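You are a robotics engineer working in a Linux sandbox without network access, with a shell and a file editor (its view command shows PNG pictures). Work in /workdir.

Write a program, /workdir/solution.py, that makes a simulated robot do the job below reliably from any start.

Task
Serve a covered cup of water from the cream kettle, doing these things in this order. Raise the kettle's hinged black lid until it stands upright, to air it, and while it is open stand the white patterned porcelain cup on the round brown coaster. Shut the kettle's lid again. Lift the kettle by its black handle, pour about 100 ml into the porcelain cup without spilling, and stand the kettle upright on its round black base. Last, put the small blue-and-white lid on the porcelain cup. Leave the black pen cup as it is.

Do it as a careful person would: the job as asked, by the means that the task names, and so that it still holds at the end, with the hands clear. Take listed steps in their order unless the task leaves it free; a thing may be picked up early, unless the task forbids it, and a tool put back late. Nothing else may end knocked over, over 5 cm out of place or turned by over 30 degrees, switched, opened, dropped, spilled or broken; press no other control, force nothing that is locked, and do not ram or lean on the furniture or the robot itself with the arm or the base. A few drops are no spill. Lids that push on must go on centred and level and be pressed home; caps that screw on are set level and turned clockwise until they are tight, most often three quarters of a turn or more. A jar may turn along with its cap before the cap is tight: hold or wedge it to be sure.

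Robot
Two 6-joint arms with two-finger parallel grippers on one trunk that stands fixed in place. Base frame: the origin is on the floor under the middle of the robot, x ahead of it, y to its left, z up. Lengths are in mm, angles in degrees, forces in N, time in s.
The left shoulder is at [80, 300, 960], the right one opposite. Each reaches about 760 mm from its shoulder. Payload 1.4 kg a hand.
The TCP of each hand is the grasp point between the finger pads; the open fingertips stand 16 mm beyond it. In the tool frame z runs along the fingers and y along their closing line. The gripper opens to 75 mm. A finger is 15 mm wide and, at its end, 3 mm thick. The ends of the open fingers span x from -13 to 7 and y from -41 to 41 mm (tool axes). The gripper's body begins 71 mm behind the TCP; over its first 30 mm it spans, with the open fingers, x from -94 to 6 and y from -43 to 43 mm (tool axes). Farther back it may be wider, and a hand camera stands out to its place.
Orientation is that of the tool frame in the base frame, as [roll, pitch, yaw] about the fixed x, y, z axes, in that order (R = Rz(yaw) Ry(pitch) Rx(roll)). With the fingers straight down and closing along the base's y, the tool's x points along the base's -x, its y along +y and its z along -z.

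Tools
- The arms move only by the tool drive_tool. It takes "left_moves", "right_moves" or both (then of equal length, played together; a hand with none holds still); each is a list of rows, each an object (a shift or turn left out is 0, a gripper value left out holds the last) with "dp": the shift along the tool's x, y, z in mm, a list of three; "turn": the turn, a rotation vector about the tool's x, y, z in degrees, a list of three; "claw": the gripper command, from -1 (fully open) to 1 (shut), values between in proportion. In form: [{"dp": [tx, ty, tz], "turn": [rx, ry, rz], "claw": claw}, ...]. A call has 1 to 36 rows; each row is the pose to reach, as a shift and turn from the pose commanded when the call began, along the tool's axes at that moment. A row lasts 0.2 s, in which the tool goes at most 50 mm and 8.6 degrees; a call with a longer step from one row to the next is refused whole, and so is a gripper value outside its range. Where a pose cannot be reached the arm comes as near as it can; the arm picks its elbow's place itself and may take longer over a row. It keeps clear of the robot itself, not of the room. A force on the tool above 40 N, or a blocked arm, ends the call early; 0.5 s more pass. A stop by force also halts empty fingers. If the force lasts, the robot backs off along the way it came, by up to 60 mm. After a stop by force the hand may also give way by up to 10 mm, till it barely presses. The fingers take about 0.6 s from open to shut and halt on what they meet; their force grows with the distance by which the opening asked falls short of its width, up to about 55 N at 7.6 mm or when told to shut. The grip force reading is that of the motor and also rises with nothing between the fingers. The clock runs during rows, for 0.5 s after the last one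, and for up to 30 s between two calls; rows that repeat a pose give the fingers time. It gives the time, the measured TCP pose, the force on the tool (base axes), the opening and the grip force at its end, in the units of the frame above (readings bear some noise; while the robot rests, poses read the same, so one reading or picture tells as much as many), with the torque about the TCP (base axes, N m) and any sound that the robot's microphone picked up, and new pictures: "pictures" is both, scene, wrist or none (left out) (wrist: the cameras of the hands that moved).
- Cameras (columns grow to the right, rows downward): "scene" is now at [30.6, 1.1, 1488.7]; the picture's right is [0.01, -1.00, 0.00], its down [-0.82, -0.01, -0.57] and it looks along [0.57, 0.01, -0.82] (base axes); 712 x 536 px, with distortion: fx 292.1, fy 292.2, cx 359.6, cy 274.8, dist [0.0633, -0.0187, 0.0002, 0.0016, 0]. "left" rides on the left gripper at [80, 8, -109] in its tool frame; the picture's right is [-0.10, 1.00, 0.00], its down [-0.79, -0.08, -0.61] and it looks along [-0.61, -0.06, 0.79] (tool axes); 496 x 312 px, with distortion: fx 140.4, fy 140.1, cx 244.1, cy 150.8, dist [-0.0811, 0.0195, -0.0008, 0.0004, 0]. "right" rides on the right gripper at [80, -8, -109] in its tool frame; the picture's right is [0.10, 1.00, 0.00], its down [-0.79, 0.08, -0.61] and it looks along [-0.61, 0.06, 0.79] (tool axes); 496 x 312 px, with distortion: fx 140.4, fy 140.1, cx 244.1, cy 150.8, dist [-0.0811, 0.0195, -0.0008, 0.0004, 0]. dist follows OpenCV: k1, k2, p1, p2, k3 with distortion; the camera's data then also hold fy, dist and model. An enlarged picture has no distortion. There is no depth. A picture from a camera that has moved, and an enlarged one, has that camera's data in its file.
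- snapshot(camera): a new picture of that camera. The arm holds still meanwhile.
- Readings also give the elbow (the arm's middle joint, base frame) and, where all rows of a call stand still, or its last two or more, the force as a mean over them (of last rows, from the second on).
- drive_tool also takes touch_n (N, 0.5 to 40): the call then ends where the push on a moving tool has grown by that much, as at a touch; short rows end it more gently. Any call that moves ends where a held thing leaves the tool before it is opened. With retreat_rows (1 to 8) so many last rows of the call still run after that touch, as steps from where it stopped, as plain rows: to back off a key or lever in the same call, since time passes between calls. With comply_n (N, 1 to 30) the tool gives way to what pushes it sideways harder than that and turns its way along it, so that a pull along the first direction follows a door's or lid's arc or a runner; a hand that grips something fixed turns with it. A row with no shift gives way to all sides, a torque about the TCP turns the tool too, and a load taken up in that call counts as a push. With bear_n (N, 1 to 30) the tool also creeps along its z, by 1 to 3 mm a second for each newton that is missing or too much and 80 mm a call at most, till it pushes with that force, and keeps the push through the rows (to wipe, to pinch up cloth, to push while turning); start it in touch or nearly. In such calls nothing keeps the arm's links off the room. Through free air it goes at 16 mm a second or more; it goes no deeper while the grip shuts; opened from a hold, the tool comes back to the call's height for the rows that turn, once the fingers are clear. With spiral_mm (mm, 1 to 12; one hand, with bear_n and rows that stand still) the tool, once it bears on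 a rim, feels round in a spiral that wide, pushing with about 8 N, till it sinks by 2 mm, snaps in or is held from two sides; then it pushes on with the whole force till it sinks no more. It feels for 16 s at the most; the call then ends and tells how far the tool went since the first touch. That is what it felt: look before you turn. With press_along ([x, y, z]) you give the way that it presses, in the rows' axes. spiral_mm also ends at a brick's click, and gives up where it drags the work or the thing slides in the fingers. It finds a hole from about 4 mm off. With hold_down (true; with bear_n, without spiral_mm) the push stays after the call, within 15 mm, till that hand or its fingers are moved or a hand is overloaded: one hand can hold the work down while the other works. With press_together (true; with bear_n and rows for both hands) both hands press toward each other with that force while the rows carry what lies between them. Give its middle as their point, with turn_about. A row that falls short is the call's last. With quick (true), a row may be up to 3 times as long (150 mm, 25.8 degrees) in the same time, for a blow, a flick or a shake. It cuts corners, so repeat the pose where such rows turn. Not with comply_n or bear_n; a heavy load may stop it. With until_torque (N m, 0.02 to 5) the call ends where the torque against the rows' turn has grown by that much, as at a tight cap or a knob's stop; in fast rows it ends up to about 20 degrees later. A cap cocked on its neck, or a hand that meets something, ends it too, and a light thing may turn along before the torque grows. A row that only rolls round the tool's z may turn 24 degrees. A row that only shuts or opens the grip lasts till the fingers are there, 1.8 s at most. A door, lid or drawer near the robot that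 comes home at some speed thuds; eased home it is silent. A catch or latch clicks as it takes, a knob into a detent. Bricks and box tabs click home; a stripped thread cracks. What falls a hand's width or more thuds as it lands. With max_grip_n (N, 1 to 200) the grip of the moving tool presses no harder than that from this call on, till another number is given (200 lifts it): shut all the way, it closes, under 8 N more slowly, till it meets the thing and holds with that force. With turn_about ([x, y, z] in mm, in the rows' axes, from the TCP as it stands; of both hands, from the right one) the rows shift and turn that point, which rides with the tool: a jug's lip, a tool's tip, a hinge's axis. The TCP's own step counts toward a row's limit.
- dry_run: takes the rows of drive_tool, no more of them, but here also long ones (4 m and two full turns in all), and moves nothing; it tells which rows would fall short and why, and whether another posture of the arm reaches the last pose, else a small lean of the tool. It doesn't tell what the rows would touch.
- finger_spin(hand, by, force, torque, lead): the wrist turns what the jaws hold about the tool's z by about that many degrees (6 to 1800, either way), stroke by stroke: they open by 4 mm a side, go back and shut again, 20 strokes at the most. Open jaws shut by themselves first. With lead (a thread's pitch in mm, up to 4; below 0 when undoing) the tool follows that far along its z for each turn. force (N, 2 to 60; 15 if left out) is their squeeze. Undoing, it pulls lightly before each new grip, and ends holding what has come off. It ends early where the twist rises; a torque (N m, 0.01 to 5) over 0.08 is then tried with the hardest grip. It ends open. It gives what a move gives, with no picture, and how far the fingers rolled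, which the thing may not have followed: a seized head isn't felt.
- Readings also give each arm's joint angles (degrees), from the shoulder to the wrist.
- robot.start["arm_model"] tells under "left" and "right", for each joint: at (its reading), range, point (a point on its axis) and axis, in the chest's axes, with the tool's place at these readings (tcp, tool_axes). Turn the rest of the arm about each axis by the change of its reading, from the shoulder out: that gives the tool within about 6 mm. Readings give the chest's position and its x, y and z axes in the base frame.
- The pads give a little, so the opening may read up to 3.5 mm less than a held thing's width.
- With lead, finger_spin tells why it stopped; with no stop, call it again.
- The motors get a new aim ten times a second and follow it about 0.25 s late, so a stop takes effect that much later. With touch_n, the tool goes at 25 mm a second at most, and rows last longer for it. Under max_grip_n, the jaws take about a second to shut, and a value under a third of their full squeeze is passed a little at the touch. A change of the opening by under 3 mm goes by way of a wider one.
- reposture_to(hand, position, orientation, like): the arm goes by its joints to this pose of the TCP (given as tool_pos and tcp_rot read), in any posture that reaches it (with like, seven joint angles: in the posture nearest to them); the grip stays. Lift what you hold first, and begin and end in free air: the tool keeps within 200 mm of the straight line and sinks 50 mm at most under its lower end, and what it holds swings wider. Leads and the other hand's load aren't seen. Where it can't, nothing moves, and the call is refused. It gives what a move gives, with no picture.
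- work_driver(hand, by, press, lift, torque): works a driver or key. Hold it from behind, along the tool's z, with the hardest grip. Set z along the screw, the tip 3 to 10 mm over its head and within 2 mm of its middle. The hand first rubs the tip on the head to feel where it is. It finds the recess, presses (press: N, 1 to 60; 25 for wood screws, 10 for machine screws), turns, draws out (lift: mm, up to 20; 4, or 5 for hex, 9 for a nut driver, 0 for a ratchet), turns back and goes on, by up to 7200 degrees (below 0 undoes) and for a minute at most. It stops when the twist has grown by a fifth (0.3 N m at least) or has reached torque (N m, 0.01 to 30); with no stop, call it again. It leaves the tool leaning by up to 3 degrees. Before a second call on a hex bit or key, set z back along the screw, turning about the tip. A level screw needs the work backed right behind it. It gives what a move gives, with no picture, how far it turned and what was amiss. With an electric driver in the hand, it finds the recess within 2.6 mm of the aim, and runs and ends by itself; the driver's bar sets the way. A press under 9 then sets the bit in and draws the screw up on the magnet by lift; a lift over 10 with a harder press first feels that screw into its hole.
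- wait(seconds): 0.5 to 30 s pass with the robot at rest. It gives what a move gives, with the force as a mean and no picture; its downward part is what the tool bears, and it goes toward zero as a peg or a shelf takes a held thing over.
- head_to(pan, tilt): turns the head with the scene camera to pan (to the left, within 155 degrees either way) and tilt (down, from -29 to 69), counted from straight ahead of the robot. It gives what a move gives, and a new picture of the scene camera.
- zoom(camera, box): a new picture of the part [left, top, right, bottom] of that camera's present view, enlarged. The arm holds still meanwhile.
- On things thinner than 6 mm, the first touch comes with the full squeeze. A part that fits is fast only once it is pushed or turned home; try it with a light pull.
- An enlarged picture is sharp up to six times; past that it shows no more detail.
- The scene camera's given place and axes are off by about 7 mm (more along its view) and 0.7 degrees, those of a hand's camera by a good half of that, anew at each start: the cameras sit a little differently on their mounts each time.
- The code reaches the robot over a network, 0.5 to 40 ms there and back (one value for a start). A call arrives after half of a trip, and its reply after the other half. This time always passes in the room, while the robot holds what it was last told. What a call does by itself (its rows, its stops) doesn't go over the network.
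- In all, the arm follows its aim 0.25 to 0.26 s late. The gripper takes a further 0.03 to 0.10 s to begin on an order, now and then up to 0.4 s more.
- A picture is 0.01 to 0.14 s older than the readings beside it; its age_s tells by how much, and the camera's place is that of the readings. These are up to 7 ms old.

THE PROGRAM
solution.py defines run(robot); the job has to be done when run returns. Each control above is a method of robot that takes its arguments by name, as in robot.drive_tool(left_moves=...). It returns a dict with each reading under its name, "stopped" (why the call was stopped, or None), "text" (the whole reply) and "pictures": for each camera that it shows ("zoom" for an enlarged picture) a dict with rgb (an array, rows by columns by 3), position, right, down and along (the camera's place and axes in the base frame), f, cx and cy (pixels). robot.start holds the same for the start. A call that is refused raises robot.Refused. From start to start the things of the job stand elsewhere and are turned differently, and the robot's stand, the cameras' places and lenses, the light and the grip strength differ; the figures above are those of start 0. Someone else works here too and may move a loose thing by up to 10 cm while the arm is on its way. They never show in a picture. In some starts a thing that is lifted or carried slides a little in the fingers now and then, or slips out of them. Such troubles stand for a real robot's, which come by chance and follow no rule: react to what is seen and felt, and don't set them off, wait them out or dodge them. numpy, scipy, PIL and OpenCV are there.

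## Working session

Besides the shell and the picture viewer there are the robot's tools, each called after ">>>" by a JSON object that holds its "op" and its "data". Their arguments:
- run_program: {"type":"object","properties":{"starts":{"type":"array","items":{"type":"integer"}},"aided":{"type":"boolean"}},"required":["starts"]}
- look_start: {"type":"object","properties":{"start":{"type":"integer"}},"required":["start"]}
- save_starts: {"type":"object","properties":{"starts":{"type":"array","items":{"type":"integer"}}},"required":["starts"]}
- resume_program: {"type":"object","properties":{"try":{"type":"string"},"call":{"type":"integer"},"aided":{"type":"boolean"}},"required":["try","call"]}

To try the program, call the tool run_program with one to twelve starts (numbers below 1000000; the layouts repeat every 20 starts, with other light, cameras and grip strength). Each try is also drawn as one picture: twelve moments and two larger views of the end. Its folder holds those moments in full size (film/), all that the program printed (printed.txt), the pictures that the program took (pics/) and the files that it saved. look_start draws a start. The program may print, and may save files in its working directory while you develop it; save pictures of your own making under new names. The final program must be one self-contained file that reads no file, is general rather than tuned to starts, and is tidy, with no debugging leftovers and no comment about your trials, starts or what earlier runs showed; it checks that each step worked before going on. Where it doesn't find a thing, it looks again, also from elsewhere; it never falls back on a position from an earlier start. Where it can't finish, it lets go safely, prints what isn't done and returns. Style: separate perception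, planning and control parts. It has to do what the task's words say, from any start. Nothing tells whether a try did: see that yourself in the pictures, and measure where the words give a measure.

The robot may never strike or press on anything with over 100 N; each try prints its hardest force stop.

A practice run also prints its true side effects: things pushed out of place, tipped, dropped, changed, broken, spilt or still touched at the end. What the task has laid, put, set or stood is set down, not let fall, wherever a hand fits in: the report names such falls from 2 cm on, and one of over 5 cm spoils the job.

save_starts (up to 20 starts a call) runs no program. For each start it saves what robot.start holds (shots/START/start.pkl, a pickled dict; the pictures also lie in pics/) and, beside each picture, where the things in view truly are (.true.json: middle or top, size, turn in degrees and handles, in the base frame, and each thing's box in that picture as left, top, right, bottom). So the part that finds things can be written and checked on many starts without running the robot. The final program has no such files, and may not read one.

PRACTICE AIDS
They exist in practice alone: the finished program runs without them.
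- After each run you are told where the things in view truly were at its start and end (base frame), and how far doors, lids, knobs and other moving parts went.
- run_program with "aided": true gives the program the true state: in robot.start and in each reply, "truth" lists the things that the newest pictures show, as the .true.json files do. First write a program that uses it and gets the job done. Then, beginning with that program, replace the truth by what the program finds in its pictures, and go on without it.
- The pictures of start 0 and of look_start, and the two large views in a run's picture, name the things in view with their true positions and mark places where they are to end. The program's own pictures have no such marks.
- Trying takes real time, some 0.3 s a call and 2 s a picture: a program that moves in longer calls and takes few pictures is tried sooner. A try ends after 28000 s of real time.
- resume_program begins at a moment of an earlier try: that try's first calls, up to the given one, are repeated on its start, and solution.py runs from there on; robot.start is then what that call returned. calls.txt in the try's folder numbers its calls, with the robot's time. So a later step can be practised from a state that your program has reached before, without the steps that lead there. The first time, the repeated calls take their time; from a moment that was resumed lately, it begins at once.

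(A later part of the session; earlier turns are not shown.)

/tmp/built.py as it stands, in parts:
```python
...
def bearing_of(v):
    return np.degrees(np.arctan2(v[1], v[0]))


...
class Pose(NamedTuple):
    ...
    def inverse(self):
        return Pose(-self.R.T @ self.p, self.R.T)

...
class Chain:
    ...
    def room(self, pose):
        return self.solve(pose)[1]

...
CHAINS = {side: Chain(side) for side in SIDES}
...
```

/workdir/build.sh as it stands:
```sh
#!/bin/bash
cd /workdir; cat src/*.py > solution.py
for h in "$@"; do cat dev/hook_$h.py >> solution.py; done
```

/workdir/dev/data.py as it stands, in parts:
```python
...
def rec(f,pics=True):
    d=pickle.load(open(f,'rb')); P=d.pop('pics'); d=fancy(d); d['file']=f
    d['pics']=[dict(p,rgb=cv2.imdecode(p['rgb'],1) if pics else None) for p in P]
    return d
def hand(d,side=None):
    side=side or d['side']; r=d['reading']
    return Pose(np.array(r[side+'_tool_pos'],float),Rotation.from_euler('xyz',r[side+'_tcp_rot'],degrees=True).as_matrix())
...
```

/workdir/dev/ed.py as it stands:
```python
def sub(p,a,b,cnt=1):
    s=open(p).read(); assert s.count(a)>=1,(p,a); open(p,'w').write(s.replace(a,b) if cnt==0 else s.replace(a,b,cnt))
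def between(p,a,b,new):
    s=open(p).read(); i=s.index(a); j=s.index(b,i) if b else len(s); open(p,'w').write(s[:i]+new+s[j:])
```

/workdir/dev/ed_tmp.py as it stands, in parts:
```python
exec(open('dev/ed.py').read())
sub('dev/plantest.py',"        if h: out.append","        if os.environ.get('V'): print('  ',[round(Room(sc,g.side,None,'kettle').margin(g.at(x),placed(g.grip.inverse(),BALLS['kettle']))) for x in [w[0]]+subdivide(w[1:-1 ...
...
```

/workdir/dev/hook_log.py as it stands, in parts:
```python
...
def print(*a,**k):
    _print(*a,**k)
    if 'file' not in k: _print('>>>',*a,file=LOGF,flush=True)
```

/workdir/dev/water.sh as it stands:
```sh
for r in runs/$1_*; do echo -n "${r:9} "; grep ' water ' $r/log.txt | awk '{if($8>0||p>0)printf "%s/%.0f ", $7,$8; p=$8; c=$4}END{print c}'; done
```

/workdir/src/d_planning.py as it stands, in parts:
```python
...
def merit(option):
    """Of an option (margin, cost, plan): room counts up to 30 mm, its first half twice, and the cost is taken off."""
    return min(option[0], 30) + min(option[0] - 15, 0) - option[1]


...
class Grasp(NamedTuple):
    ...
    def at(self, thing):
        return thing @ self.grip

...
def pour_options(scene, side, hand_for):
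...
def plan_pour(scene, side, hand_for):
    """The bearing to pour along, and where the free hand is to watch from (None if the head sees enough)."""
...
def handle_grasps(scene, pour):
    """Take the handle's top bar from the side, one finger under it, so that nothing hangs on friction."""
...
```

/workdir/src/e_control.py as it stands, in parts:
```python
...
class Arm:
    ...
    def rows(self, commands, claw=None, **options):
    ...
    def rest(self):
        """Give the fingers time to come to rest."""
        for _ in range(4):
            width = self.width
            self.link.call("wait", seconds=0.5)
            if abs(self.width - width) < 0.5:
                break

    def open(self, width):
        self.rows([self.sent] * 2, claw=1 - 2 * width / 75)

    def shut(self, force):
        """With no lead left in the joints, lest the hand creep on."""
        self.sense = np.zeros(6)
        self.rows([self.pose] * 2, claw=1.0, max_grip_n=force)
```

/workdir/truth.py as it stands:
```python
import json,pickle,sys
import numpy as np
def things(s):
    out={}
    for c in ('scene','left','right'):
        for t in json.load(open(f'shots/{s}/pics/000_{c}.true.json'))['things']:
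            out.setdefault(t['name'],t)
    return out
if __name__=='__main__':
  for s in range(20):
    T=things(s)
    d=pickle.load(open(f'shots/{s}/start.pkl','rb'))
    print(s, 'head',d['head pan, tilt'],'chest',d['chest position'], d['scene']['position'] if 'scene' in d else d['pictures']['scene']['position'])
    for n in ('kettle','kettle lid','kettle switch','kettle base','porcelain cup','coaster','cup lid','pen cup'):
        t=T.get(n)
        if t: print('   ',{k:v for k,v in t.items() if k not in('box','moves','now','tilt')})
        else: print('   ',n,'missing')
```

```bash
cd /workdir; grep -n -B6 -A3 '>>> While' runs/037_start26/log.txt | cut -c1-200 | head -40; git status 2>/dev/null | head -2
```

```text
17-    #24 27.4 driv l [681.8 284.1 996.8] F [-6.1  0.3 -0.7] w 47.9 0.1  
18-d011 27.4 close_up left kettle 0.75/0.54 moved [ 3.3 -2.4  3.9] [ 0.   0.  -1.1] 0.1s 
19-    #26 28.9 driv l [703.9 283.3 987.7] F [-9.4  0.1 -0.7] w 47.9 0.1  
20-d012 28.9 close_up left kettle 0.79/0.53 moved [2.6 2.6 2.8] [-0.1 -0.2 -0.1] 0.1s 
21-    #28 30.1 driv l [720.8 284.6 981.8] F [-11.5  -1.2  -1.1] w 47.9 0.1  
22-    #29 31.1 driv l [721.  284.4 983.2] F [ 2.5 -0.1 -0.2] w 36.1 0.1  
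23:>>> While trying to raise the kettle's lid: the kettle lid is not in the fingers, which are 36 mm apart.
24-    #30 31.8 repo l [720.9 285.8 983.1] F [ 3.3 -1.2 -0.6] w 23.9 0.5   q [-2.12, 43.71, 70.1, -3.6, 1.79, 6.58] lead [-0.12, 0.03, -0.09, 0.07, 0.02, -0.04] W 0.0 goalerr [-0.1  1.4 -0.1]
25-    #31 33.0 driv l [720.9 284.2 983. ] F [-0.6  0.1  0.3] w 47.9 0.1  
26-    #32 34.9 driv l [ 666.6  283.  1015.3] F [ 4.   0.1 -0.4] w 47.9 0.1  
--
39-d021 48.0 close_up left kettle 0.74/0.56 moved [ 1.9 -2.5  3.2] [-0.  -0.7 -0.9] 0.1s 
40-    #46 49.5 driv l [703.6 285.9 989.1] F [-6.1  0.8 -0.2] w 47.9 0.0  
41-d022 49.5 close_up left kettle 0.76/0.55 moved [ 2.5 -0.7  2.2] [ 0.1  0.1 -0.2] 0.1s 
42-    #48 50.7 driv l [719.5 284.1 982.9] F [-12.9  -0.7  -0.6] w 47.9 0.0  
43-    #49 51.9 driv l [720.7 283.5 981.3] F [-6.1  0.1 -0.9] w 47.9 0.0  
44-    #50 52.8 driv l [720.4 285.5 981.5] F [4.3 0.  0.8] w 36.1 0.1  
45:>>> While trying to raise the kettle's lid: the kettle lid is not in the fingers, which are 36 mm apart.
46-    #51 53.5 repo l [720.3 285.3 981.2] F [-0.1 -0.5  0.2] w 23.9 0.0   q [0.86, 43.95, 70.19, -3.79, -11.18, 10.13] lead [-0.02, -0.02, -0.01, -0.02, 0.12, 0.05] W 0.0 goalerr [-0.1 -0.2 -0.3]
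47-    #52 54.7 driv l [720.3 284.9 981.3] F [ 0.2 -0.4 -0.1] w 47.9 0.1  
48-    #53 56.6 driv l [ 666.8  294.2 1012.9] F [ 6.3 -0.8 -0.2] w 47.9 0.0  
--
60-    #65 69.6 driv l [683.3 279.1 995.1] F [-7.2  0.9 -1. ] w 47.9 0.1  
61-d031 69.6 close_up left kettle 0.83/0.53 moved [3.  0.1 5.5] [-0.2 -0.4 -1.1] 0.1s 
62-    #67 71.1 driv l [704.5 282.5 988.6] F [-7.4  0.4  0.1] w 47.9 0.1  
63-d032 71.1 close_up left kettle 0.80/0.51 moved [ 1.2 -0.1  2. ] [-0.  -0.3 -0.3] 0.1s 
64-    #69 72.4 driv l [719.7 285.4 983. ] F [-6.  -0.5 -0.1] w 47.9 0.0  
65-    #70 73.5 driv l [719.7 283.9 983.7] F [5.7 0.1 0.9] w 33.1 0.0  
66:>>> While trying to raise the kettle's lid: the kettle lid is not in the fingers, which are 33 mm apart.
67-    #71 74.3 repo l [719.6 284.9 983.4] F [0.9 0.2 0.4] w 23.6 14.6   q [-4.88, 44.61, 68.22, -1.93, 13.57, 2.74] lead [-0.11, 0.04, -0.14, 0.11, 0.1, -0.04] W 0.0 goalerr [-0.1  1.  -0.3]
68-    #72 75.4 driv l [719.6 284.4 983.4] F [-0.1  0.1  0.5] w 48.3 0.0  
69-    #73 77.3 driv l [ 666.   273.2 1017.6] F [ 5.9  0.3 -0.2] w 48.3 0.1  
--
81-    #85 91.2 driv l [687. 287. 986.] F [-6.7  0.  -0.1] w 48.3 0.1  
82-d041 91.2 close_up left kettle 0.76/0.53 moved [-0.6 -1.6  5.5] [ 0.  -0.4  0.1] 0.1s 
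83-    #87 92.7 driv l [706.6 284.6 982.6] F [-6.   1.3  0. ] w 48.3 0.0  
84-d042 92.7 close_up left kettle 0.69/0.50 moved [ 0.1 -1.3  1. ] [-0.2 -0.3  0. ] 0.1s 
85-    #89 94.0 driv l [721.4 283.6 978.3] F [-5.3  0.  -0.4] w 48.3 0.1  
86-    #90 95.0 driv l [721.1 283.7 978.8] F [ 3.7 -0.2 -0.9] w 35.3 0.0  
87:>>> While trying to raise the kettle's lid: the kettle lid is not in the fingers, which are 35 mm apart.
```

```bash
cd /workdir && python - <<'E'
exec(open('dev/ed.py').read())
sub('src/e_control.py','''        self.rows([self.pose] * 2, claw=1.0, max_grip_n=force)
''','''        self.rows([self.pose])
        self.rows([self.sent] * 2, claw=1.0, max_grip_n=force)
        self.rest()
''')
E
./build.sh log
```

```text
(no output)
```

>>> {"op": "run_program", "data": {"starts": [26,32], "aided": true}}

```text
start 26: the program ran to its end; ended at 497 s after 529 calls; force stops 0; side effects: none; picture: runs/038_start26/film.png
truly, at the start (base frame, mm): kettle lid middle [711.0, 267.0, 979.0], turned to -0.0 degrees (shut 0.0, open 82.0); porcelain cup middle [664.0, -100.0, 823.0], turned 47.0 degrees; coaster middle [551.0, 41.0, 784.0], turned -10.0 degrees; kettle middle [710.0, 239.0, 878.0], turned -90.0 degrees; kettle base top [800.0, 90.0, 797.0], turned 90.0 degrees; cup lid middle [527.0, -96.0, 796.0], turned 109.0 degrees; pen cup middle [615.0, -235.0, 836.0], turned -90.0 degrees; notebook middle [615.0, -285.0, 783.0], turned -90.0 degrees; kettle switch middle [613.0, 215.0, 802.0], turned to -0.0 degrees (shut 0.0, open 14.0); brass windmill middle [735.0, -350.0, 921.0], turned -125.0 degrees; windmill rotor middle [722.0, -341.0, 1011.0], turned to 0.0 degrees (shut 0.0, open 360.0); wide desk drawer middle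 [713.0, 365.0, 667.0], slid to 0.0 (shut 0.0, open 320.0); right shallow desk drawer middle [735.0, -245.0, 661.0], slid to 0.0 (shut 0.0, open 360.0)
truly, at the end (base frame, mm): kettle lid middle [793.0, 88.0, 995.0], turned to -0.0 degrees (shut 0.0, open 82.0); porcelain cup middle [554.0, 42.0, 830.0], turned 63.0 degrees; coaster middle [551.0, 41.0, 784.0], turned -10.0 degrees; kettle middle [771.0, 70.0, 894.0], turned -140.0 degrees; cup lid middle [555.0, 41.0, 889.0], turned 116.0 degrees
truly, parts that move: kettle lid turns from 0 (shut) to 82 (open) degrees: -0 at the start, -0 to 82 on the way, -0 at the end; kettle switch turns from 0 (shut) to 14 (open) degrees: -0 at the start, -0 to -0 on the way, 0 at the end; windmill rotor turns from 0 (shut) to 360 (open) degrees: 0 at the start, 0 to 0 on the way, 0 at the end; wide desk drawer slides from 0 (shut) to 320 (open) mm: 0 at the start, 0 to 0 on the way, 0 at the end; right shallow desk drawer slides from 0 (shut) to 360 (open) mm: 0 at the start, 0 to 0 on the way, 0 at the end; right top desk drawer slides from 0 (shut) to 360 (open) mm: 0 at the start, 0 to 0 on the way, 0 at the end; remote cooler key slides from 0 (shut) to 3 (open) mm: -0 at the start, -0 to -0 on the way, -0 at the end
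While trying to pour the water: the left arm does not reach.
While trying to put the lid on the cup: stopped in row 4 (right hand): the held thing left the tool; the commanded pose is now the measured one.
Done: the covered cup holds about 101 ml.

start 32: the program ran to its end; ended at 452 s after 479 calls; force stops 0; side effects: none; picture: runs/038_start32/film.png
truly, at the start (base frame, mm): kettle lid middle [535.0, -89.0, 979.0], turned to -0.0 degrees (shut 0.0, open 82.0); porcelain cup middle [503.0, -275.0, 823.0], turned -73.0 degrees; coaster middle [351.0, -244.0, 784.0], turned 88.0 degrees; kettle middle [535.0, -61.0, 878.0], turned 91.0 degrees; cup lid middle [340.0, -372.0, 796.0], turned 104.0 degrees; receipt pad middle [348.0, 413.0, 798.0], turned -98.0 degrees; envelope middle [350.0, 411.0, 794.0], turned -105.0 degrees; envelope middle [351.0, 409.0, 790.0], turned -110.0 degrees; paper stack middle [484.0, 415.0, 784.0], turned -93.0 degrees; tissue roll middle [505.0, 462.0, 839.0], turned -90.0 degrees; pen cup middle [415.0, -535.0, 836.0], turned -90.0 degrees; balm bottle middle [665.0, 350.0, 832.0], turned -90.0 degrees; desk thermometer middle [685.0, 309.0, 908.0], turned -89.0 degrees; notebook middle [415.0, -585.0, 783.0], turned -90.0 degrees; bull figurine middle [717.0, 234.0, 862.0], turned -80.0 degrees; tape dispenser middle [670.0, 465.0, 816.0], turned -85.0 degrees
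truly, at the end (base frame, mm): kettle lid middle [552.0, -78.0, 979.0], turned to -0.0 degrees (shut 0.0, open 82.0); porcelain cup middle [354.0, -243.0, 830.0], turned -60.0 degrees; coaster middle [351.0, -244.0, 784.0], turned 88.0 degrees; kettle middle [548.0, -50.0, 878.0], turned 100.0 degrees; kettle base top [724.0, -219.0, 797.0], turned -88.0 degrees; cup lid middle [340.0, -372.0, 796.0], turned 104.0 degrees; receipt pad middle [348.0, 413.0, 798.0], turned -98.0 degrees; envelope middle [350.0, 411.0, 794.0], turned -105.0 degrees; envelope middle [351.0, 409.0, 790.0], turned -110.0 degrees; pen cup middle [415.0, -535.0, 836.0], turned -90.0 degrees; ribbon box middle [327.0, 690.0, 972.0], turned -88.0 degrees; top plastic drawer middle [426.0, 653.0, 973.0], slid to 0.0 (shut 0.0, open 220.0); tissue roll middle [505.0, 462.0, 839.0], turned -90.0 degrees; ribbon box middle [327.0, 690.0, 889.0], turned -91.0 degrees; paper stack middle [484.0, 415.0, 784.0], turned -93.0 degrees; drawer tower middle [435.0, 653.0, 915.0], turned -90.0 degrees
truly, parts that move: kettle lid turns from 0 (shut) to 82 (open) degrees: -0 at the start, -0 to 81.9 on the way, -0 at the end; top plastic drawer slides from 0 (shut) to 220 (open) mm: 0 at the start, 0 to 0 on the way, 0 at the end; middle plastic drawer slides from 0 (shut) to 220 (open) mm: 0 at the start, 0 to 0 on the way, 0 at the end; windmill rotor turns from 0 (shut) to 360 (open) degrees: 0 at the start, 0 to 0 on the way, 0 at the end; kettle switch turns from 0 (shut) to 14 (open) degrees: -0 at the start, -0 to -0 on the way, 0 at the end
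While trying to stand the cup on the coaster: the right hand's camera does not find the cup.
While trying to pour the water: there is no way to pour.
While trying to pour the water: there is no way to pour.
While trying to pour the water: there is no way to pour.
While trying to pour the water: there is no way to pour.
While trying to pour the water: there is no way to pour.
While trying to pour the water: there is no way to pour.
Stopped, because 6 tries to pour the water failed. Not done: pour the water; stand the kettle on its base; put the lid on the cup.
```

```bash
cd /workdir; grep -n -B22 -A6 '>>> While trying to pour' runs/038_start26/log.txt | cut -c1-230; echo; grep -n -B14 -A25 '>>> While trying to put the lid' runs/038_start26/log.txt | cut -c1-200; bash dev/water.sh 038
```

```text
299-    #312 300.8 repo l [ 576.3 -144.6 1001.5] F [-8.5  7.8 -8.4] w 23.6 57.6   q [-38.28, 49.28, 85.1, -43.06, -24.54, 94.15] lead [0.03, -3.83, -4.49, -14.88, -0.05, 6.28] W 11.5 goalerr [0.4 0.9 0. ]
300-    #313 301.6 repo l [ 597.  -133.9 1001.7] F [-13.6   9.6  -6.8] w 23.6 57.6   q [-36.37, 51.18, 81.51, -41.48, -25.16, 94.22] lead [0.08, -4.02, -4.36, -14.91, -0.3, 6.35] W 11.5 goalerr [ 0.8  0.5 -0.1]
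301-d107 301.6 follow kettle 0.54/0.59 err [-10.6  -1.1  -0.6] [ 0.   0.7 -0.5] moved [ 0.7 -0.9  1.4] [-0.3 -0.3 -0.3] tilt 0.6  2.2s 
302-    #315 304.6 repo l [ 617.  -124.2 1002.6] F [-11.6   8.5  -9.3] w 23.6 58.2   q [-34.55, 53.43, 77.43, -40.08, -26.0, 94.34] lead [0.17, -4.37, -4.17, -14.44, -0.26, 6.31] W 11.5 goalerr [ 0.3 -1.   0.7]
303-    #316 305.4 repo l [ 636.9 -111.8 1002.3] F [-9.8  6.6 -9.3] w 23.6 58.2   q [-32.59, 55.33, 73.46, -37.67, -26.94, 94.41] lead [0.08, -4.2, -4.52, -14.55, -0.01, 6.28] W 11.5 goalerr [-0.3  0.1  0.3]
304-    #317 306.2 repo l [ 656.6 -101.4 1002.9] F [-13.9   8.4  -9.6] w 23.6 57.6   q [-30.95, 57.62, 68.52, -34.67, -27.36, 94.57] lead [0.2, -4.02, -4.65, -15.01, -0.14, 6.2] W 11.5 goalerr [-1.1 -0.7  0.8]
305-    #318 307.1 repo l [ 678.7  -88.9 1003.3] F [-6.2  2.4 -9.9] w 23.6 58.1   q [-29.02, 60.81, 62.38, -31.94, -28.2, 94.59] lead [0.01, -4.3, -4.38, -14.97, 0.15, 6.2] W 11.5 goalerr [0.5 0.5 1.1]
306-d108 307.1 follow kettle 0.61/0.58 err [-10.3  -2.4  -0.5] [-0.1  0.5 -0.8] moved [ 0.3 -0.   1. ] [-0.3 -0.5  0.2] tilt 0.9  0.2s 
307-    #320 308.1 repo l [ 700.7  -78.2 1002.2] F [-9.8  4.6 -8.6] w 23.6 58.5   q [-27.35, 64.79, 54.46, -27.88, -28.79, 93.46] lead [0.11, -4.7, -3.93, -14.96, 0.06, 5.61] W 11.5 goalerr [ 0.6 -0.8  0.2]
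308-    #321 308.9 repo l [ 712.9  -60.3 1001.1] F [-16.3   7.9  -8.9] w 23.6 57.9   q [-25.51, 65.55, 53.06, -27.0, -29.6, 94.0] lead [0.1, -4.61, -4.24, -15.03, -0.1, 6.32] W 11.5 goalerr [ 0.4  0.1 -0.9]
309-    #322 309.6 repo l [ 725.   -43.2 1002.5] F [-2.3  0.6 -8.9] w 23.6 58.0   q [-23.67, 66.65, 50.78, -26.04, -30.75, 94.11] lead [0.07, -4.53, -4.35, -14.94, 0.03, 6.72] W 11.5 goalerr [0.  0.2 0.5]
310-    #323 310.4 repo l [ 737.5  -25.5 1001.6] F [ -2.    0.8 -10. ] w 23.6 58.1   q [-21.85, 68.09, 47.96, -24.41, -31.65, 94.46] lead [0.03, -4.44, -4.57, -15.14, -0.01, 6.48] W 11.5 goalerr [ 0.   0.8 -0.5]
311-d109 310.4 follow kettle 0.65/0.59 err [-8.8 -2.9 -1.8] [ 0.2  0.4 -0.8] moved [-0.1  0.6 -0.6] [-0.1 -0.5  0.2] tilt 0.5  0.2s 
312-    #325 311.4 repo l [ 750.8   -9.3 1004.5] F [-17.7   5.4  -8.1] w 23.6 57.7   q [-20.13, 70.37, 43.08, -22.14, -32.59, 94.5] lead [0.08, -4.65, -3.97, -15.34, -0.09, 5.75] W 11.5 goalerr [ 0.4 -0.2  2. ]
313-    #326 312.2 repo l [763.5   7.4 994.1] F [-16.1   5.2  -9.5] w 23.6 58.2   q [-18.39, 73.59, 37.76, -18.83, -33.69, 94.0] lead [0.11, -5.23, -4.05, -15.94, 0.0, 5.58] W 11.5 goalerr [ 0.2 -0.7 -8.8]
314-    #327 313.1 repo l [776.6  23.7 989.7] F [ 18.9  -5.9 -12.4] w 23.6 58.3   q [-16.77, 78.1, 29.57, -15.13, -34.42, 93.64] lead [0.23, -5.99, -3.89, -15.82, -0.21, 5.87] W 11.5 goalerr [  0.4  -1.6 -13.7]
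315-    #328 313.8 repo l [ 775.9   25.6 1005.6] F [ 18.3  -5.9 -11.6] w 23.6 58.1   q [-16.65, 77.11, 31.58, -20.02, -34.43, 93.55] lead [0.15, -5.09, -3.57, -14.6, -0.25, 6.16] W 11.5 goalerr [-0.3  0.3  7.5]
316-d110 313.8 follow kettle 0.62/0.57 err [-3.3 -1.   2.8] [-0.   0.4 -0. ] moved [-7.   3.6 -2.4] [0.3 0.4 0.1] tilt 2.1  0.2s 
317-d111 313.8 follow kettle 0.58/0.53 err [-6.2  0.  -4.3] [ 0.1  1.  -0.3] moved [-4.8  1.4 -9.7] [0.9 0.4 0. ] tilt 1.2  0.2s 
318-d112 313.8 confirm base scene 0.68/0.35 at [787.8  87.9 781.9] err [-12.2  -2.1   1.9] 0.1s 
319-d113 313.8 follow kettle 0.58/0.53 err [-5.8  0.1 -4.5] [ 0.2  0.9 -0.3] moved [ 0.4  0.1 -0.2] [-0. -0.  0.] tilt 1.2  0.2s 
320-    #333 315.5 repo l [778.8  20.7 986.6] F [ 15.1  -4.9 -12.5] w 23.6 57.6   q [-16.93, 81.31, 23.96, -12.73, -34.42, 94.74] lead [0.07, -5.18, -5.31, -15.49, -0.3, 6.15] W 11.5 goalerr [ -1.   -2.3 -10.2]
321:>>> While trying to pour the water: the left arm does not reach.
322-d114 315.5 follow kettle 0.32/0.40 err [ 36.1  21.9 -19.5] [  5.3  -1.9 -13.1] moved [58.4 21.8 21.8] [ -2.7  -7.5 -12.2] tilt 6.7 IGNORED 2.1s 
323-    #335 318.5 repo l [772.2  22.3 991.6] F [  5.3  -1.6 -11.3] w 23.6 57.8   q [-16.86, 78.12, 34.88, -26.39, -34.92, 94.76] lead [-0.08, -6.11, -3.49, -15.63, 0.05, 6.41] W 11.5 goalerr [-1.1 -1.2  4.5]
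324-    #336 319.3 repo l [ 768.9   23.5 1024. ] F [-19.    5.7 -11. ] w 23.6 58.4   q [-16.86, 74.08, 36.79, -25.46, -34.85, 94.89] lead [-0.09, -4.87, -4.52, -13.46, -0.0, 6.3] W 11.5 goalerr [-3.6 -0.  38. ]
325-    #337 320.5 repo l [ 766.8   23.5 1015. ] F [ -8.7   2.  -11.5] w 23.6 57.5   q [-16.92, 73.17, 39.67, -26.35, -34.79, 95.01] lead [-0.06, -4.72, -6.78, -14.71, -0.08, 6.37] W 11.5 goalerr [-3.9 -0.   9.8]
326-    #338 321.2 repo l [ 768.    22.5 1031.8] F [-16.2   5.3  -9.6] w 23.6 58.0   q [-16.95, 73.96, 36.44, -26.19, -34.84, 95.42] lead [-0.07, -6.06, -4.27, -15.86, -0.04, 6.38] W 11.5 goalerr [-0.9 -1.   7.8]
327-    #339 322.1 repo l [ 760.6   24.8 1037.2] F [ -4.7   2.  -10.4] w 23.6 57.9   q [-17.07, 70.28, 43.76, -31.1, -34.28, 95.26] lead [-0.32, -5.62, -4.04, -15.05, 0.62, 6.42] W 11.5 goalerr [-0.5  1.5 13.1]

444-d147 431.1 close_up right cup lid 0.87/1.00 moved [ 14.4  -3.3 -13. ] [-1.1  2.8 -0. ] 0.1s 
445-    #458 432.7 driv r [ 508.8 -106.7  821.5] F [-7.9 -1.4  2. ] w 44.1 0.0  
446-    #459 433.8 driv r [ 512.3 -105.2  824. ] F [-4.  -1.1  0.1] w 44.1 0.2  
447-    #460 435.0 driv r [ 511.3 -106.   822.3] F [0.2 1.  2. ] w 44.1 0.1  
448-d148 435.0 close_up right cup lid 0.85/1.00 moved [ 2.3 -1.5  1.7] [ 0.1  0.1 -0. ] 0.1s 
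449-    #462 436.2 driv r [ 517.4 -104.8  810.8] F [-4.1 -0.2  1.2] w 44.1 0.2  
450-    #463 437.4 driv r [ 521.5 -104.   812.8] F [-2.3 -1.2  1. ] w 44.1 0.0  
451-    #464 438.5 driv r [ 518.6 -106.4  809.7] F [-1.1  0.5  1.1] w 44.1 0.0  
452-d149 438.5 close_up right cup lid 0.86/1.00 moved [ 0.4 -0.1  0.3] [ 0.1  0.  -0. ] 0.1s 
453-    #466 439.8 driv r [ 523.6 -103.4  802.3] F [-3.8 -1.7  1.5] w 44.1 0.0  
454-    #467 440.5 driv r [ 523.4 -103.2  802.5] F [ 0.9  0.4 -0.3] w 44.1 0.0  
455-    #468 443.5 driv r [ 523.5 -103.2  802.5] F [0.2 0.4 0.4] w 16.7 16.4  
456-    #470 445.2 repo r [ 523.4 -101.8  802.8] F [-1.3 -0.8  0.4] w 16.7 16.7   q [22.69, 37.4, 105.39, -4.67, 1.64, -0.83] lead [-0.05, -0.22, -0.08, -0.84, -0.22, -0.14] W 0.8 goalerr [-0.5  1.1  
457-    #471 447.4 driv r [ 526.  -102.8  824.9] F [ 0.1 -0.3  0.2] w 0.0 11.3 stopped in row 4 (right hand): the held thing left the tool; the commanded pose is now the measured one ['stopped in row 
458:>>> While trying to put the lid on the cup: stopped in row 4 (right hand): the held thing left the tool; the commanded pose is now the measured one.
459-    #472 448.1 repo r [ 525.8 -102.5  824.9] F [ 0.8 -0.8  0.2] w 0.0 11.4   q [22.6, 34.67, 104.26, -1.32, 1.24, -0.37] lead [-0.05, 0.01, -0.02, 0.01, 0.03, -0.04] W 0.0 goalerr [-0.2  0.3  0. ]
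460-    #473 449.4 driv r [ 525.9 -102.6  824.9] F [-0.4  0.3  0.1] w 43.7 0.1  
461-    #474 451.0 driv r [ 507.8 -111.1  860.2] F [ 4.8  3.2 -2.7] w 43.7 0.0  
462-    #475 454.9 driv r [ 238.1 -388.7 1029.7] F [-0.4  0.7 -3.2] w 43.7 0.1  
463-d150 454.9 confirm kettle scene 0.62/1.00 at [785.4  90.  795.6] lid 0 err [-9.  -0.3 -0.3] [ 0.2  0.1 -0.7] 0.3s 
464-d151 454.9 confirm cup scene 0.90/1.00 at [541.3  42.2 792.5] err [-12.7   0.2   5. ] 0.1s 
465-d152 454.9 confirm cup lid scene 0.98/1.00 at [515.7 -94.7 780.1] err [-12.3   1.3   0.1] 0.1s 
466-d153 454.9 confirm coaster scene 0.97/0.79 at [539.8  41.7 783.1] err [-11.2   0.7   3.1] 0.1s 
467-d154 454.9 confirm base scene 0.69/0.45 at [783.5  87.7 784.5] err [-16.5  -2.3   4.5] 0.1s 
468-d155 454.9 confirm pen cup scene 0.59/1.00 at [ 609.4 -237.   770.9] err [-5.6 -2.  -9.1] 0.1s 
469-    #482 457.0 driv r [ 238.1 -388.8 1029.7] F [-0.7  1.6 -0.9] w 43.7 0.0  
470-    #483 461.2 driv r [ 490.2 -107.6  849.1] F [ 0.2 -1.4  1.5] w 43.7 0.1  
471-d156 461.2 confirm cup lid scene 0.98/0.59 at [515.8 -94.7 780.1] err [-12.2   1.3   0.1] 0.1s 
472-d157 461.2 close_up right cup lid 0.86/1.00 moved [ 14.2  -3.  -12.7] [-1.1  2.7 -0. ] 0.1s 
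473-    #486 463.0 driv r [ 511.  -106.5  822. ] F [-5.4 -1.4 -0.5] w 43.7 0.0  
474-d158 463.0 close_up right cup lid 0.86/1.00 moved [ 2.2 -1.9  1.8] [ 0.2  0.2 -0. ] 0.1s 
475-    #488 464.2 driv r [ 519.3 -104.8  811.3] F [-3.3 -1.3  0.9] w 43.7 0.1  
476-d159 464.2 close_up right cup lid 0.85/1.00 moved [0.7 0.3 0.1] [ 0.1 -0.  -0. ] 0.1s 
477-    #490 465.4 driv r [ 523.7 -103.1  801.7] F [-4.9 -0.9  2.7] w 43.7 0.0  
478-    #491 466.2 driv r [ 523.6 -102.9  802. ] F [-0.2  0.  -1.1] w 43.7 0.1  
479-    #492 469.1 driv r [ 523.6 -102.7  802. ] F [-0.3  0.4  0. ] w 16.7 16.9  
480-    #494 470.9 repo r [ 523.6 -102.1  802.1] F [-5.6 -2.7  0.7] w 16.7 16.8   q [22.82, 37.53, 105.29, -4.61, 1.19, -1.1] lead [-0.19, -0.14, -0.37, -0.76, 0.22, 0.17] W 0.8 goalerr [-1.6  0.4 -0.
481-    #495 472.2 driv r [ 523.5 -101.3  820.8] F [-0.7 -0.6 -2.4] w 16.7 16.6  
482-d160 472.2 grip right cup lid 0.84/0.83 tcp [-7.3 -3.3 33.3] turn [-0.3  0.  -0. ] w 16.7 0.0s 
483-d161 472.2 follow cup lid 0.93/0.65 err [-12.3   1.8   0.6] moved [-1.4 -1.8 -1.1] [ 0.   0.4 -0. ] tilt 0.5  0.1s 
start26 82.8/38 84.0/59 84.1/79 84.3/93 66.7/101 right
start32 pour/0 6
```

```bash
cd /workdir && grep -n -B8 -A3 '>>> While trying to stand' runs/038_start32/log.txt | cut -c1-200; grep -n -m1 -B24 -A3 '>>> While trying to pour' runs/038_start32/log.txt | cut -c1-230; cat dev/plantest.py; cat /tmp/po.py; cat dev/data.py
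```

```text
42-d021 55.2 confirm pen cup scene 0.26/1.00 at [923.2  73.4 778.8] NO err [508.2 608.4  -1.2] 0.1s 
43-d022 55.2 confirm pen cup scene 0.23/1.00 at [707.3 259.4 778.1] NO err [292.3 794.4  -1.9] 0.1s 
44-    #53 58.5 driv r [ 237.  -389.8 1030.2] F [ 0.7 -0.1  0.3] w 40.0 0.0  
45-    #54 61.4 driv r [ 484.7 -319.1  923.1] F [-5.5 -0.5 -0.6] w 40.0 0.0  
46-d023 61.4 confirm cup scene 0.93/1.00 at [ 502.  -282.7  779.7] err [-1.  -7.7 -0.8] 0.1s 
47-d024 61.4 close_up right cup 0.95/1.00 moved [2.2 7.8 6.3] [ 0.1 -2.2  0. ] 0.1s 
48-    #57 63.1 driv r [ 495.7 -311.2  903.2] F [ 5.  -1.1  1.5] w 40.0 0.0  
49-d025 63.1 close_up right cup 0.10/0.95 moved [1.5 1.3 1.3] [-0.2  0.2  0. ] 0.1s the right hand's camera does not find the cup
50:>>> While trying to stand the cup on the coaster: the right hand's camera does not find the cup.
51-    #59 64.0 repo r [ 495.6 -311.7  903. ] F [ 0.5 -0.5 -0.7] w 40.0 0.0   q [-2.06, 19.06, 103.12, 25.79, 2.31, -3.53] lead [0.07, -0.07, 0.08, -0.12, -0.03, 0.06] W 0.0 goalerr [-0.1 -0.5 -0.2]
52-    #60 64.9 driv r [ 495.6 -311.7  903. ] F [-0.3  0.2  0.5] w 40.0 0.0  
53-    #61 66.8 driv r [ 475.2 -313.3  965. ] F [ 0.5  0.9 -1.9] w 40.0 0.2  
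130-    #142 140.5 driv r [ 239.9 -390.9 1028.3] F [-0.8  2.8 -1. ] w 45.5 0.1  
131-    #143 147.8 driv r [454.2 -20.  953.8] F [0.5 0.7 2.2] w 45.5 0.1  
132-d065 147.8 confirm kettle scene 0.71/0.70 at [ 537.  -100.9  775.2] lid 0 err [  2.7 -10.6  -4.8] [-0.7  0.1 -1. ] 0.4s 
133-d066 147.8 close_up right kettle 0.87/0.93 moved [-13.    7.3  13.6] [ 4.1 -1.   0.1] 0.3s 
134-    #146 149.8 driv r [476.9 -15.5 968.3] F [ 0.5  0.4 -2. ] w 45.5 0.0  
135-    #147 150.9 driv r [476.6 -15.1 968. ] F [-2.5 -2.1  2.7] w 45.5 0.0  
136-d067 150.9 close_up right kettle 0.88/0.71 moved [ 1.   1.  -0.4] [ 0.  -0.1 -0.1] 0.1s 
137-    #149 152.4 driv r [506.3 -16.  967.3] F [-4.1 -2.9  2.1] w 45.5 0.0  
138-d068 152.4 close_up right kettle 0.87/0.63 moved [-0.  -0.2 -0.6] [-0.2 -0.1 -0. ] 0.1s 
139-    #151 153.8 driv r [526.9 -18.6 966.8] F [-3.5 -3.2  2.6] w 45.5 0.2  
140-    #152 155.0 driv r [529.8 -16.3 964.7] F [-3.8 -2.3  2. ] w 45.5 0.1  
141-    #153 156.1 driv r [529.8 -16.8 965.9] F [ 1.4  1.8 -2. ] w 45.5 0.1  
142-    #154 156.8 driv r [529.3 -15.9 965.6] F [ 1.   0.9 -0.6] w 45.5 0.0  
143-    #155 158.1 driv r [529.5 -15.9 966.8] F [0.9 1.4 0.3] w 24.8 49.8  
144-    #157 159.9 repo r [529.  -15.5 968.3] F [-0.4 -0.9 -2.6] w 24.8 50.1   q [47.96, 45.23, 104.46, -62.1, -51.77, -86.7] lead [-0.12, -1.03, -0.36, -1.0, -0.04, -2.13] W 2.875 goalerr [-0.   1.9  1.9]
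145-    #158 160.6 repo r [529.3 -16.5 968.9] F [-0.4 -0.6 -4.8] w 24.8 49.8   q [47.87, 45.18, 104.53, -62.29, -51.78, -86.82] lead [-0.03, -1.93, -1.01, -2.52, 0.06, -3.57] W 5.75 goalerr [0.3 0.9 2.5]
146-    #159 161.3 repo r [528.8 -15.2 970.2] F [  3.1   3.  -10.4] w 24.8 49.3   q [47.99, 45.16, 104.48, -62.53, -51.72, -87.07] lead [-0.15, -2.87, -1.53, -3.98, 0.08, -4.9] W 8.625 goalerr [-0.2  2.2  3.8]
147-    #160 162.1 repo r [529.5 -16.5 970.8] F [ -0.9  -1.6 -10. ] w 24.8 50.3   q [47.84, 45.11, 104.54, -62.7, -51.67, -87.19] lead [0.0, -3.78, -2.16, -5.52, 0.12, -6.34] W 11.5 goalerr [0.5 0.9 4.4]
148-    #161 162.8 repo r [529.3 -14.1 973.9] F [ -1.6  -1.7 -12.6] w 24.8 50.1   q [47.98, 43.91, 104.41, -59.59, -51.34, -86.5] lead [-0.09, -5.44, -2.83, -6.26, 0.1, -6.23] W 11.5 goalerr [ 0.1  2.9 -4.1]
149-    #162 163.6 repo r [529.5 -14.5 987.7] F [  0.9   0.2 -16.3] w 24.8 49.7   q [47.92, 41.96, 104.31, -58.02, -51.2, -86.46] lead [0.02, -5.29, -3.02, -6.14, -0.07, -6.24] W 11.5 goalerr [ 0.2  2.1 -1.9]
150-    #163 164.3 repo r [529.1 -14.9 999.4] F [  0.8   0.3 -15.8] w 24.8 50.2   q [47.91, 40.09, 104.24, -56.07, -51.1, -85.96] lead [0.09, -5.05, -3.38, -6.28, -0.25, -6.53] W 11.5 goalerr [-0.3  1.4 -1.8]
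151-    #164 165.0 repo r [ 529.   -14.2 1009.9] F [  0.7  -0.9 -17. ] w 24.8 49.3   q [47.97, 38.65, 103.7, -53.93, -51.15, -85.94] lead [0.07, -5.11, -3.38, -6.61, -0.1, -6.59] W 11.5 goalerr [-0.5  1.7 -2.9]
152-d069 165.0 follow kettle 0.64/0.55 err [ -0.4 -10.   -2.6] [-0.6  0.6 -1.5] moved [-4.7 -0.3 -3. ] [-1.4 -0.7 -1.1] tilt 1.9  0.2s 
153-d070 165.0 follow kettle 0.66/0.55 err [ -0.2 -10.   -2.8] [-0.6  0.6 -1.6] moved [ 0.2 -0.  -0.2] [-0.  -0.  -0.2] tilt 1.9  0.2s 
154:>>> While trying to pour the water: there is no way to pour.
155-d071 165.0 follow kettle 0.63/0.55 err [ -0.1 -10.   -3.1] [-0.6  0.6 -1.5] moved [0.  0.1 0.1] [0.  0.  0.1] tilt 1.9  0.2s 
156-    #168 167.2 repo r [ 524.4  -13.3 1013.6] F [ 1.   0.3 -7. ] w 24.0 49.3   q [48.37, 39.01, 105.16, -59.52, -50.83, -87.74] lead [0.21, -2.82, -1.8, -7.23, 0.07, -6.95] W 11.5 goalerr [1.1 2.3 2.9]
157-d072 168.2 follow kettle 0.60/0.56 err [ 1.  -9.9 -4.1] [-0.5  0.5 -1.3] moved [ 3.  -2.6  2.7] [ 2.  -1.  -2.8] tilt 2.5  0.2s 
import sys,time,pickle
sys.path.insert(0,'/workdir')
exec(open('/workdir/solution.py').read())
import os; os.chdir('/workdir')
from truth import things
for s in map(int,sys.argv[1:]):
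    T=true_things(things(s).values()); T.setdefault('base',Pose(np.array([650,-190,780.]))); th={n:T[n] for n in ('kettle','cup','cup lid','coaster','base','pen cup') if n in T}; th['kettle']=th['kettle'].upright()
    sc=Scene(th,0,np.array([35,0,1495.])); t=time.time(); out=[]
    def d(g,thing):
        h=g.at(thing); return '%s h%.0f p%.0f'%(g.side[0],bearing_of(h.R[:,2]),np.degrees(np.arcsin(-h.R[2,2])))+' R%.0f'%CHAINS[g.side].room(h)
    try:
        g=best(knob_grasps(sc),"knob"); out.append('knob '+d(g,sc.things['kettle']))
        sc=sc._replace(lid_angle=82); g=best(cup_grasps(sc),"cup"); goal=Pose(sc.seat("cup"),g.turn); out.append('cup '+d(g,sc.things['cup'])+'>'+d(g,goal))
        w=carry_way(Room(sc,g.side,'coaster','cup'),'cup',sc.things['cup'].shifted(20*UP),goal.shifted(22*UP),g.at); out.append('z%.0f'%(w[2].p[2]-780))
        sc=sc.having('cup',goal); best(knob_grasps(sc),"knob"); sc=sc._replace(lid_angle=0)
        g=best(handle_grasps(sc,True),"handle"); out.append('handle '+d(g,sc.things['kettle']))
        up=lift_goal(Room(sc,g.side,held='kettle'),'kettle',sc.things['kettle'],g.at); out.append('over %.0f>%.0f'%(overreach(g.side,sc.things['kettle']),overreach(g.side,up)))
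        b,h=plan_pour(sc,g.side,g.at); P=pouring(goal,b,84); v=view_into_cup(sc.eye,goal,pourer_balls(g.side,g.at(P),P)); out.append('b%d v%.1f'%(b,v))
        w=carry_way(Room(sc,g.side,None,'kettle'),'kettle',up,pouring(goal,b,0),g.at); out.append('z%.0f o%.0f m%.0f'%(w[2].p[2]-780,max(overreach(g.side,x) for x in w),Room(sc,g.side,None,'kettle').least(map(g.at,subdivide(w[1:-1],20,10)),placed(g.grip.inverse(),BALLS['kettle']))))
        if os.environ.get('V'): print('  ',[round(Room(sc,g.side,None,'kettle').margin(g.at(x),placed(g.grip.inverse(),BALLS['kettle']))) for x in [w[0]]+subdivide(w[1:-1],30,10)+[w[-1]]])
        if h: out.append('watch %s'%(h.p-goal.p))
        st=best(stand_options(sc,g.side,g.at,sc.seat('kettle')),'stand'); out.append('stand b%.0f over %.0f'%(bearing_of(st.R[:,0]),overreach(g.side,st)))
        w=carry_way(Room(sc,g.side,'base','kettle'),'kettle',pouring(goal,b,0),st.shifted(22*UP),g.at); out.append('z%.0f'%(w[2].p[2]-780))
        if os.environ.get('V'): print('  >',[round(Room(sc,g.side,None,'kettle').margin(g.at(x),placed(g.grip.inverse(),BALLS['kettle']))) for x in [w[0]]+subdivide(w[1:-1],30,10)+[w[-1]]])
        sc=sc.having('kettle',st); g=best(cup_lid_grasps(sc),"lid"); goal=Pose(sc.seat("cup lid"),g.turn); out.append('lid '+d(g,sc.things['cup lid'])+'>'+d(g,goal))
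        w=carry_way(Room(sc,g.side,'cup','cup lid'),'cup lid',sc.things['cup lid'].shifted(20*UP),goal.shifted(22*UP),g.at); out.append('z%.0f'%(w[2].p[2]-780))
    except Trouble as e: out.append('TROUBLE %s'%e)
    print(s,' | '.join(out),'%.0fs'%(time.time()-t),flush=True)
import sys; sys.argv=['x']
exec(open('/workdir/dev/plantest.py').read())
def why(room,hand,load):
    q,reach=room.chain.solve(hand); body=arm_balls(room.side,hand); tips=placed(hand,np.vstack([FINGERS,load]))
    o=[(3+reach/1.5,'reach%s'%np.round(q)),(3+8*(q[3]+70)/1.5,'wrist')]
    for nm,sh,posts in (('body',body[body[:,0]>170],room.posts),('tips',tips,room.others)):
        for k in range(len(sh)):
            for p in posts: o.append((room.gap(sh[k:k+1],p[None]),'%s%d-post%s'%(nm,k,np.round(p))))
    return min(o)
for s,bs in ((2,(80,90,100,140)),(15,(80,100,140)),(4,(30,40,60))):
    T=true_things(things(s).values()); th={n:T[n] for n in ('kettle','cup','cup lid','coaster','base','pen cup') if n in T}
    sc=Scene(th,0,np.array([35,0,1495.])); sc=sc.having('cup',Pose(sc.seat('cup'))); g0=best(handle_grasps(sc,True),'')
    for m,c,g in handle_grasps(sc,True):
      if g.side==g0.side:
        print(s,g.side,'margin %.0f cost %.0f'%(m,c))
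        room=Room(sc,g.side,'cup','kettle')
        for b in bs: r=min((*why(room,g.at(pouring(sc.things['cup'],b,t)),placed(g.grip.inverse(),BALLS['kettle'])),t) for t in (0,15,30,45,60,84,94)); print('   ',b,round(r[0]),*r[1:])
import sys,glob,pickle
sys.path.insert(0,'/workdir')
import numpy as np,cv2
_src=''.join(open(f).read() for f in sorted(glob.glob('/workdir/src/*.py')))
open('/tmp/built.py','w').write(_src)
exec(compile(_src,'/tmp/built.py','exec'))
np.set_printoptions(precision=1,suppress=True,linewidth=200)
def fancy(v):
    if isinstance(v,tuple) and v and isinstance(v[0],str):
        return Pose(v[1],v[2]) if v[0]=='Pose' else Scene(fancy(v[1]),v[2],v[3])
    if isinstance(v,dict): return {k:fancy(x) for k,x in v.items()}
    return v
def rec(f,pics=True):
    d=pickle.load(open(f,'rb')); P=d.pop('pics'); d=fancy(d); d['file']=f
    d['pics']=[dict(p,rgb=cv2.imdecode(p['rgb'],1) if pics else None) for p in P]
    return d
def hand(d,side=None):
    side=side or d['side']; r=d['reading']
    return Pose(np.array(r[side+'_tool_pos'],float),Rotation.from_euler('xyz',r[side+'_tcp_rot'],degrees=True).as_matrix())
def sheet(ims,cols,w,out='/workdir/pics/m.png',labels=None):
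    ims=[cv2.resize(i,(w,int(i.shape[0]*w/i.shape[1])),interpolation=cv2.INTER_AREA) for i in ims]
    rows=[ims[i:i+cols] for i in range(0,len(ims),cols)]; hs=[min(int(w*1.2),max(i.shape[0] for i in r)) for r in rows]
    W=np.zeros((sum(hs),cols*w,3),np.uint8); y=0; k=0
    for r,h in zip(rows,hs):
        for c,i in enumerate(r):
            if i.shape[0]>h: i=cv2.resize(i,(int(i.shape[1]*h/i.shape[0]),h),interpolation=cv2.INTER_AREA)
            W[y:y+i.shape[0],c*w:c*w+i.shape[1]]=i
            if labels: cv2.putText(W,labels[k],(c*w+3,y+13),0,.45,(0,255,0),1)
            k+=1
        y+=h
    cv2.imwrite(out,W[:,:,::-1])
def overlay(view,outline,scale=2,reach=None,crop=True):
    im=cv2.resize(view.rgb.astype(np.uint8),None,fx=scale,fy=scale,interpolation=cv2.INTER_CUBIC)
    if not len(outline.points): return im
    uv=(view.project(outline.points)+.5)*scale-.5
    for (u,v),t in zip(uv,outline.tones): cv2.circle(im,(int(u*16),int(v*16)),20,[(255,0,0),(0,255,0),(0,0,255),(0,255,0)][t],-1,cv2.LINE_AA,4)
    if crop:
        lo=np.maximum(uv.min(0)-50,0).astype(int); hi=(uv.max(0)+50).astype(int); im=im[lo[1]:hi[1],lo[0]:hi[0]]
    return im
import json
def pic(f):
    p=json.load(open(f[:-4]+'.json')); p['rgb']=cv2.imread(f)[:,:,::-1].copy(); return p
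```

```bash
cd /workdir && cat > /tmp/a.py <<'E'
exec(open('/workdir/dev/data.py').read())
for f in sorted(glob.glob('/workdir/runs/038_start26/d*_follow.pkl')):
    d=rec(f,False)
    if d['args'][0]!='kettle': continue
    K=d['truth']['kettle']; H=hand(d,'left'); g=K.inverse()@H
    print(f[-15:-11],'K',K.p,'b%.0f'%bearing_of(K.R[:,0]),'H',H.p,'readTCP in K',g.p,'z',g.R[:,2]*57.3,'room %.0f'%CHAINS['left'].room(H))
E
python /tmp/a.py | awk 'NR%2==1' | cut -c1-200
cat > /tmp/b.py <<'E'
exec(open('/workdir/dev/data.py').read())
d=rec('/workdir/runs/038_start32/d065_confirm.pkl',False); sc=d['res']
print({k:v.p for k,v in sc.things.items()})
for m,c,g in handle_grasps(sc,True):
    print(g.side,'m%.0f c%.0f'%(m,c),'merit %.0f'%merit((m,c)),g.at(sc.things['kettle']).R[:,2],[(round(a),round(b),c) for a,b,c in pour_options(sc,g.side,g.at)])
    try: print('   ',plan_pour(sc,g.side,g.at)[0])
    except Trouble as e: print('   ',e)
E
python /tmp/b.py; python dev/g.py 2 500 038_start32 24 25
```

```text
d066 K [704.6 253.7 818. ] b71 H [708.2 172.4 984.5] readTCP in K [-74.5 -24.6 167.9] z [  1.6 -57.2  -3. ] room 41
d068 K [634.3 261.3 833.9] b66 H [632.  182.7 999. ] readTCP in K [-70.8 -23.8 166.9] z [  1.9 -57.2  -3.2] room 40
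d070 K [474.  207.7 832.3] b51 H [453.2 141.9 999.7] readTCP in K [-66.9 -21.1 167. ] z [  1.6 -57.2  -3.2] room 38
d072 K [402.   60.  821.4] b36 H [366.3   6.1 989.9] readTCP in K [-63.  -17.8 168.2] z [  1.9 -57.2  -3.4] room 38
d074 K [420.2 -37.6 833.8] b30 H [ 374.7  -80.2 1002.7] readTCP in K [-59.4 -16.  169.2] z [  2.2 -57.2  -2.9] room 44
d079 K [355.5 -73.2 873.8] b32 H [ 411.3  -53.8 1055.4] readTCP in K [-53.9 -13.  182.7] z [  3.7 -57.1  -2.6] room 90
d081 K [352.1 -69.3 899.3] b39 H [ 485.1  -10.5 1035.6] readTCP in K [-56.1 -15.5 190.6] z [ -1.4 -57.3  -1.8] room 93
d099 K [350.1 -66.5 908.5] b34 H [ 493.4   -7.  1033.4] readTCP in K [-54.5 -17.9 190.7] z [ -6.6 -56.9   0.5] room 59
d102 K [346.9 -71.8 875.8] b29 H [ 410.2  -57.9 1055.5] readTCP in K [-53.4 -17.9 182.6] z [ -9.9 -56.4  -1. ] room 58
d105 K [476.6 -76.2 830.4] b31 H [ 434.3 -123.  1000.1] readTCP in K [-58.2 -19.5 170.3] z [-11.4 -56.1  -1.3] room 49
d107 K [632.5 -77.9 831.5] b40 H [ 597.  -133.9 1001.7] readTCP in K [-60.  -22.5 171. ] z [-11.4 -56.1  -1.6] room 48
d109 K [760.1  40.1 831.6] b48 H [ 737.5  -25.5 1001.6] readTCP in K [-62.3 -27.6 170.5] z [-11.9 -56.   -1.6] room 23
d111 K [787.1  90.7 825.9] b51 H [ 775.9   25.6 1005.6] readTCP in K [-56.9 -38.7 178.6] z [-11.8 -56.1  -0.8] room 6
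d114 K [798.6  91.1 843.5] b51 H [778.8  20.7 986.6] readTCP in K [-63.  -35.1 143.6] z [-12.2 -55.8  -4.1] room 2
d116 K [704.7 105.9 846. ] b57 H [ 679.1   39.3 1012. ] readTCP in K [-66.1 -25.2 166.2] z [-11.8 -56.   -1.9] room 47
d118 K [711.9 249.1 832.6] b71 H [708.2 174.1 998.9] readTCP in K [-71.4 -27.  165.8] z [-12.2 -55.9  -2.3] room 47
d120 K [709.6 248.1 794.5] b70 H [710.4 173.1 960.7] readTCP in K [-70.5 -27.9 165.8] z [-11.8 -56.   -2.3] room 47
d132 K [715.6 256.1 832. ] b71 H [709.8 175.4 998. ] readTCP in K [-74.3 -25.  167.2] z [  1.3 -57.2  -3.2] room 40
d135 K [779.2 115.7 829.6] b45 H [755.   51.8 999.2] readTCP in K [-64.9 -23.2 169.3] z [  1.3 -57.2  -2.8] room 38
d138 K [793.3  84.9 834.5] b39 H [ 755.5   30.5 1003.6] readTCP in K [-61.8 -21.9 169.4] z [  1.4 -57.2  -2.6] room 28
{'kettle': array([ 537. , -100.9,  775.2]), 'cup': array([ 354.8, -249.7,  788.3]), 'cup lid': array([ 340. , -379.3,  777. ]), 'coaster': array([ 351.6, -251.6,  780.1]), 'base': array([ 725.8, -230.1,  773.6]), 'pen cup': array([ 412.7, -539.9,  782.4])}
left m-135 c82 merit -367 [ 1.  -0.1  0. ] [(19, 8, -160), (29, 7, -150), (18, 7, -140), (10, 10, -130), (9, 27, -120), (7, 28, -110), (12, 30, -100), (5, 31, -90)]
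    -150
left m-123 c73 merit -334 [ 1.  -0.3  0. ] [(28, 7, -150), (17, 7, -140), (11, 10, -130), (13, 27, -120), (11, 28, -110), (7, 29, -100)]
    -150
right m21 c31 merit -10 [ 1.  -0.1  0. ] [(8, 28, -120), (15, 27, -110), (21, 26, -100), (7, 24, -90), (12, 23, -80)]
    there is no way to pour
right m18 c33 merit -15 [ 1.  -0.3  0. ] [(7, 26, -100), (18, 23, -80), (4, 21, -70), (4, 24, -50)]
    -50
```

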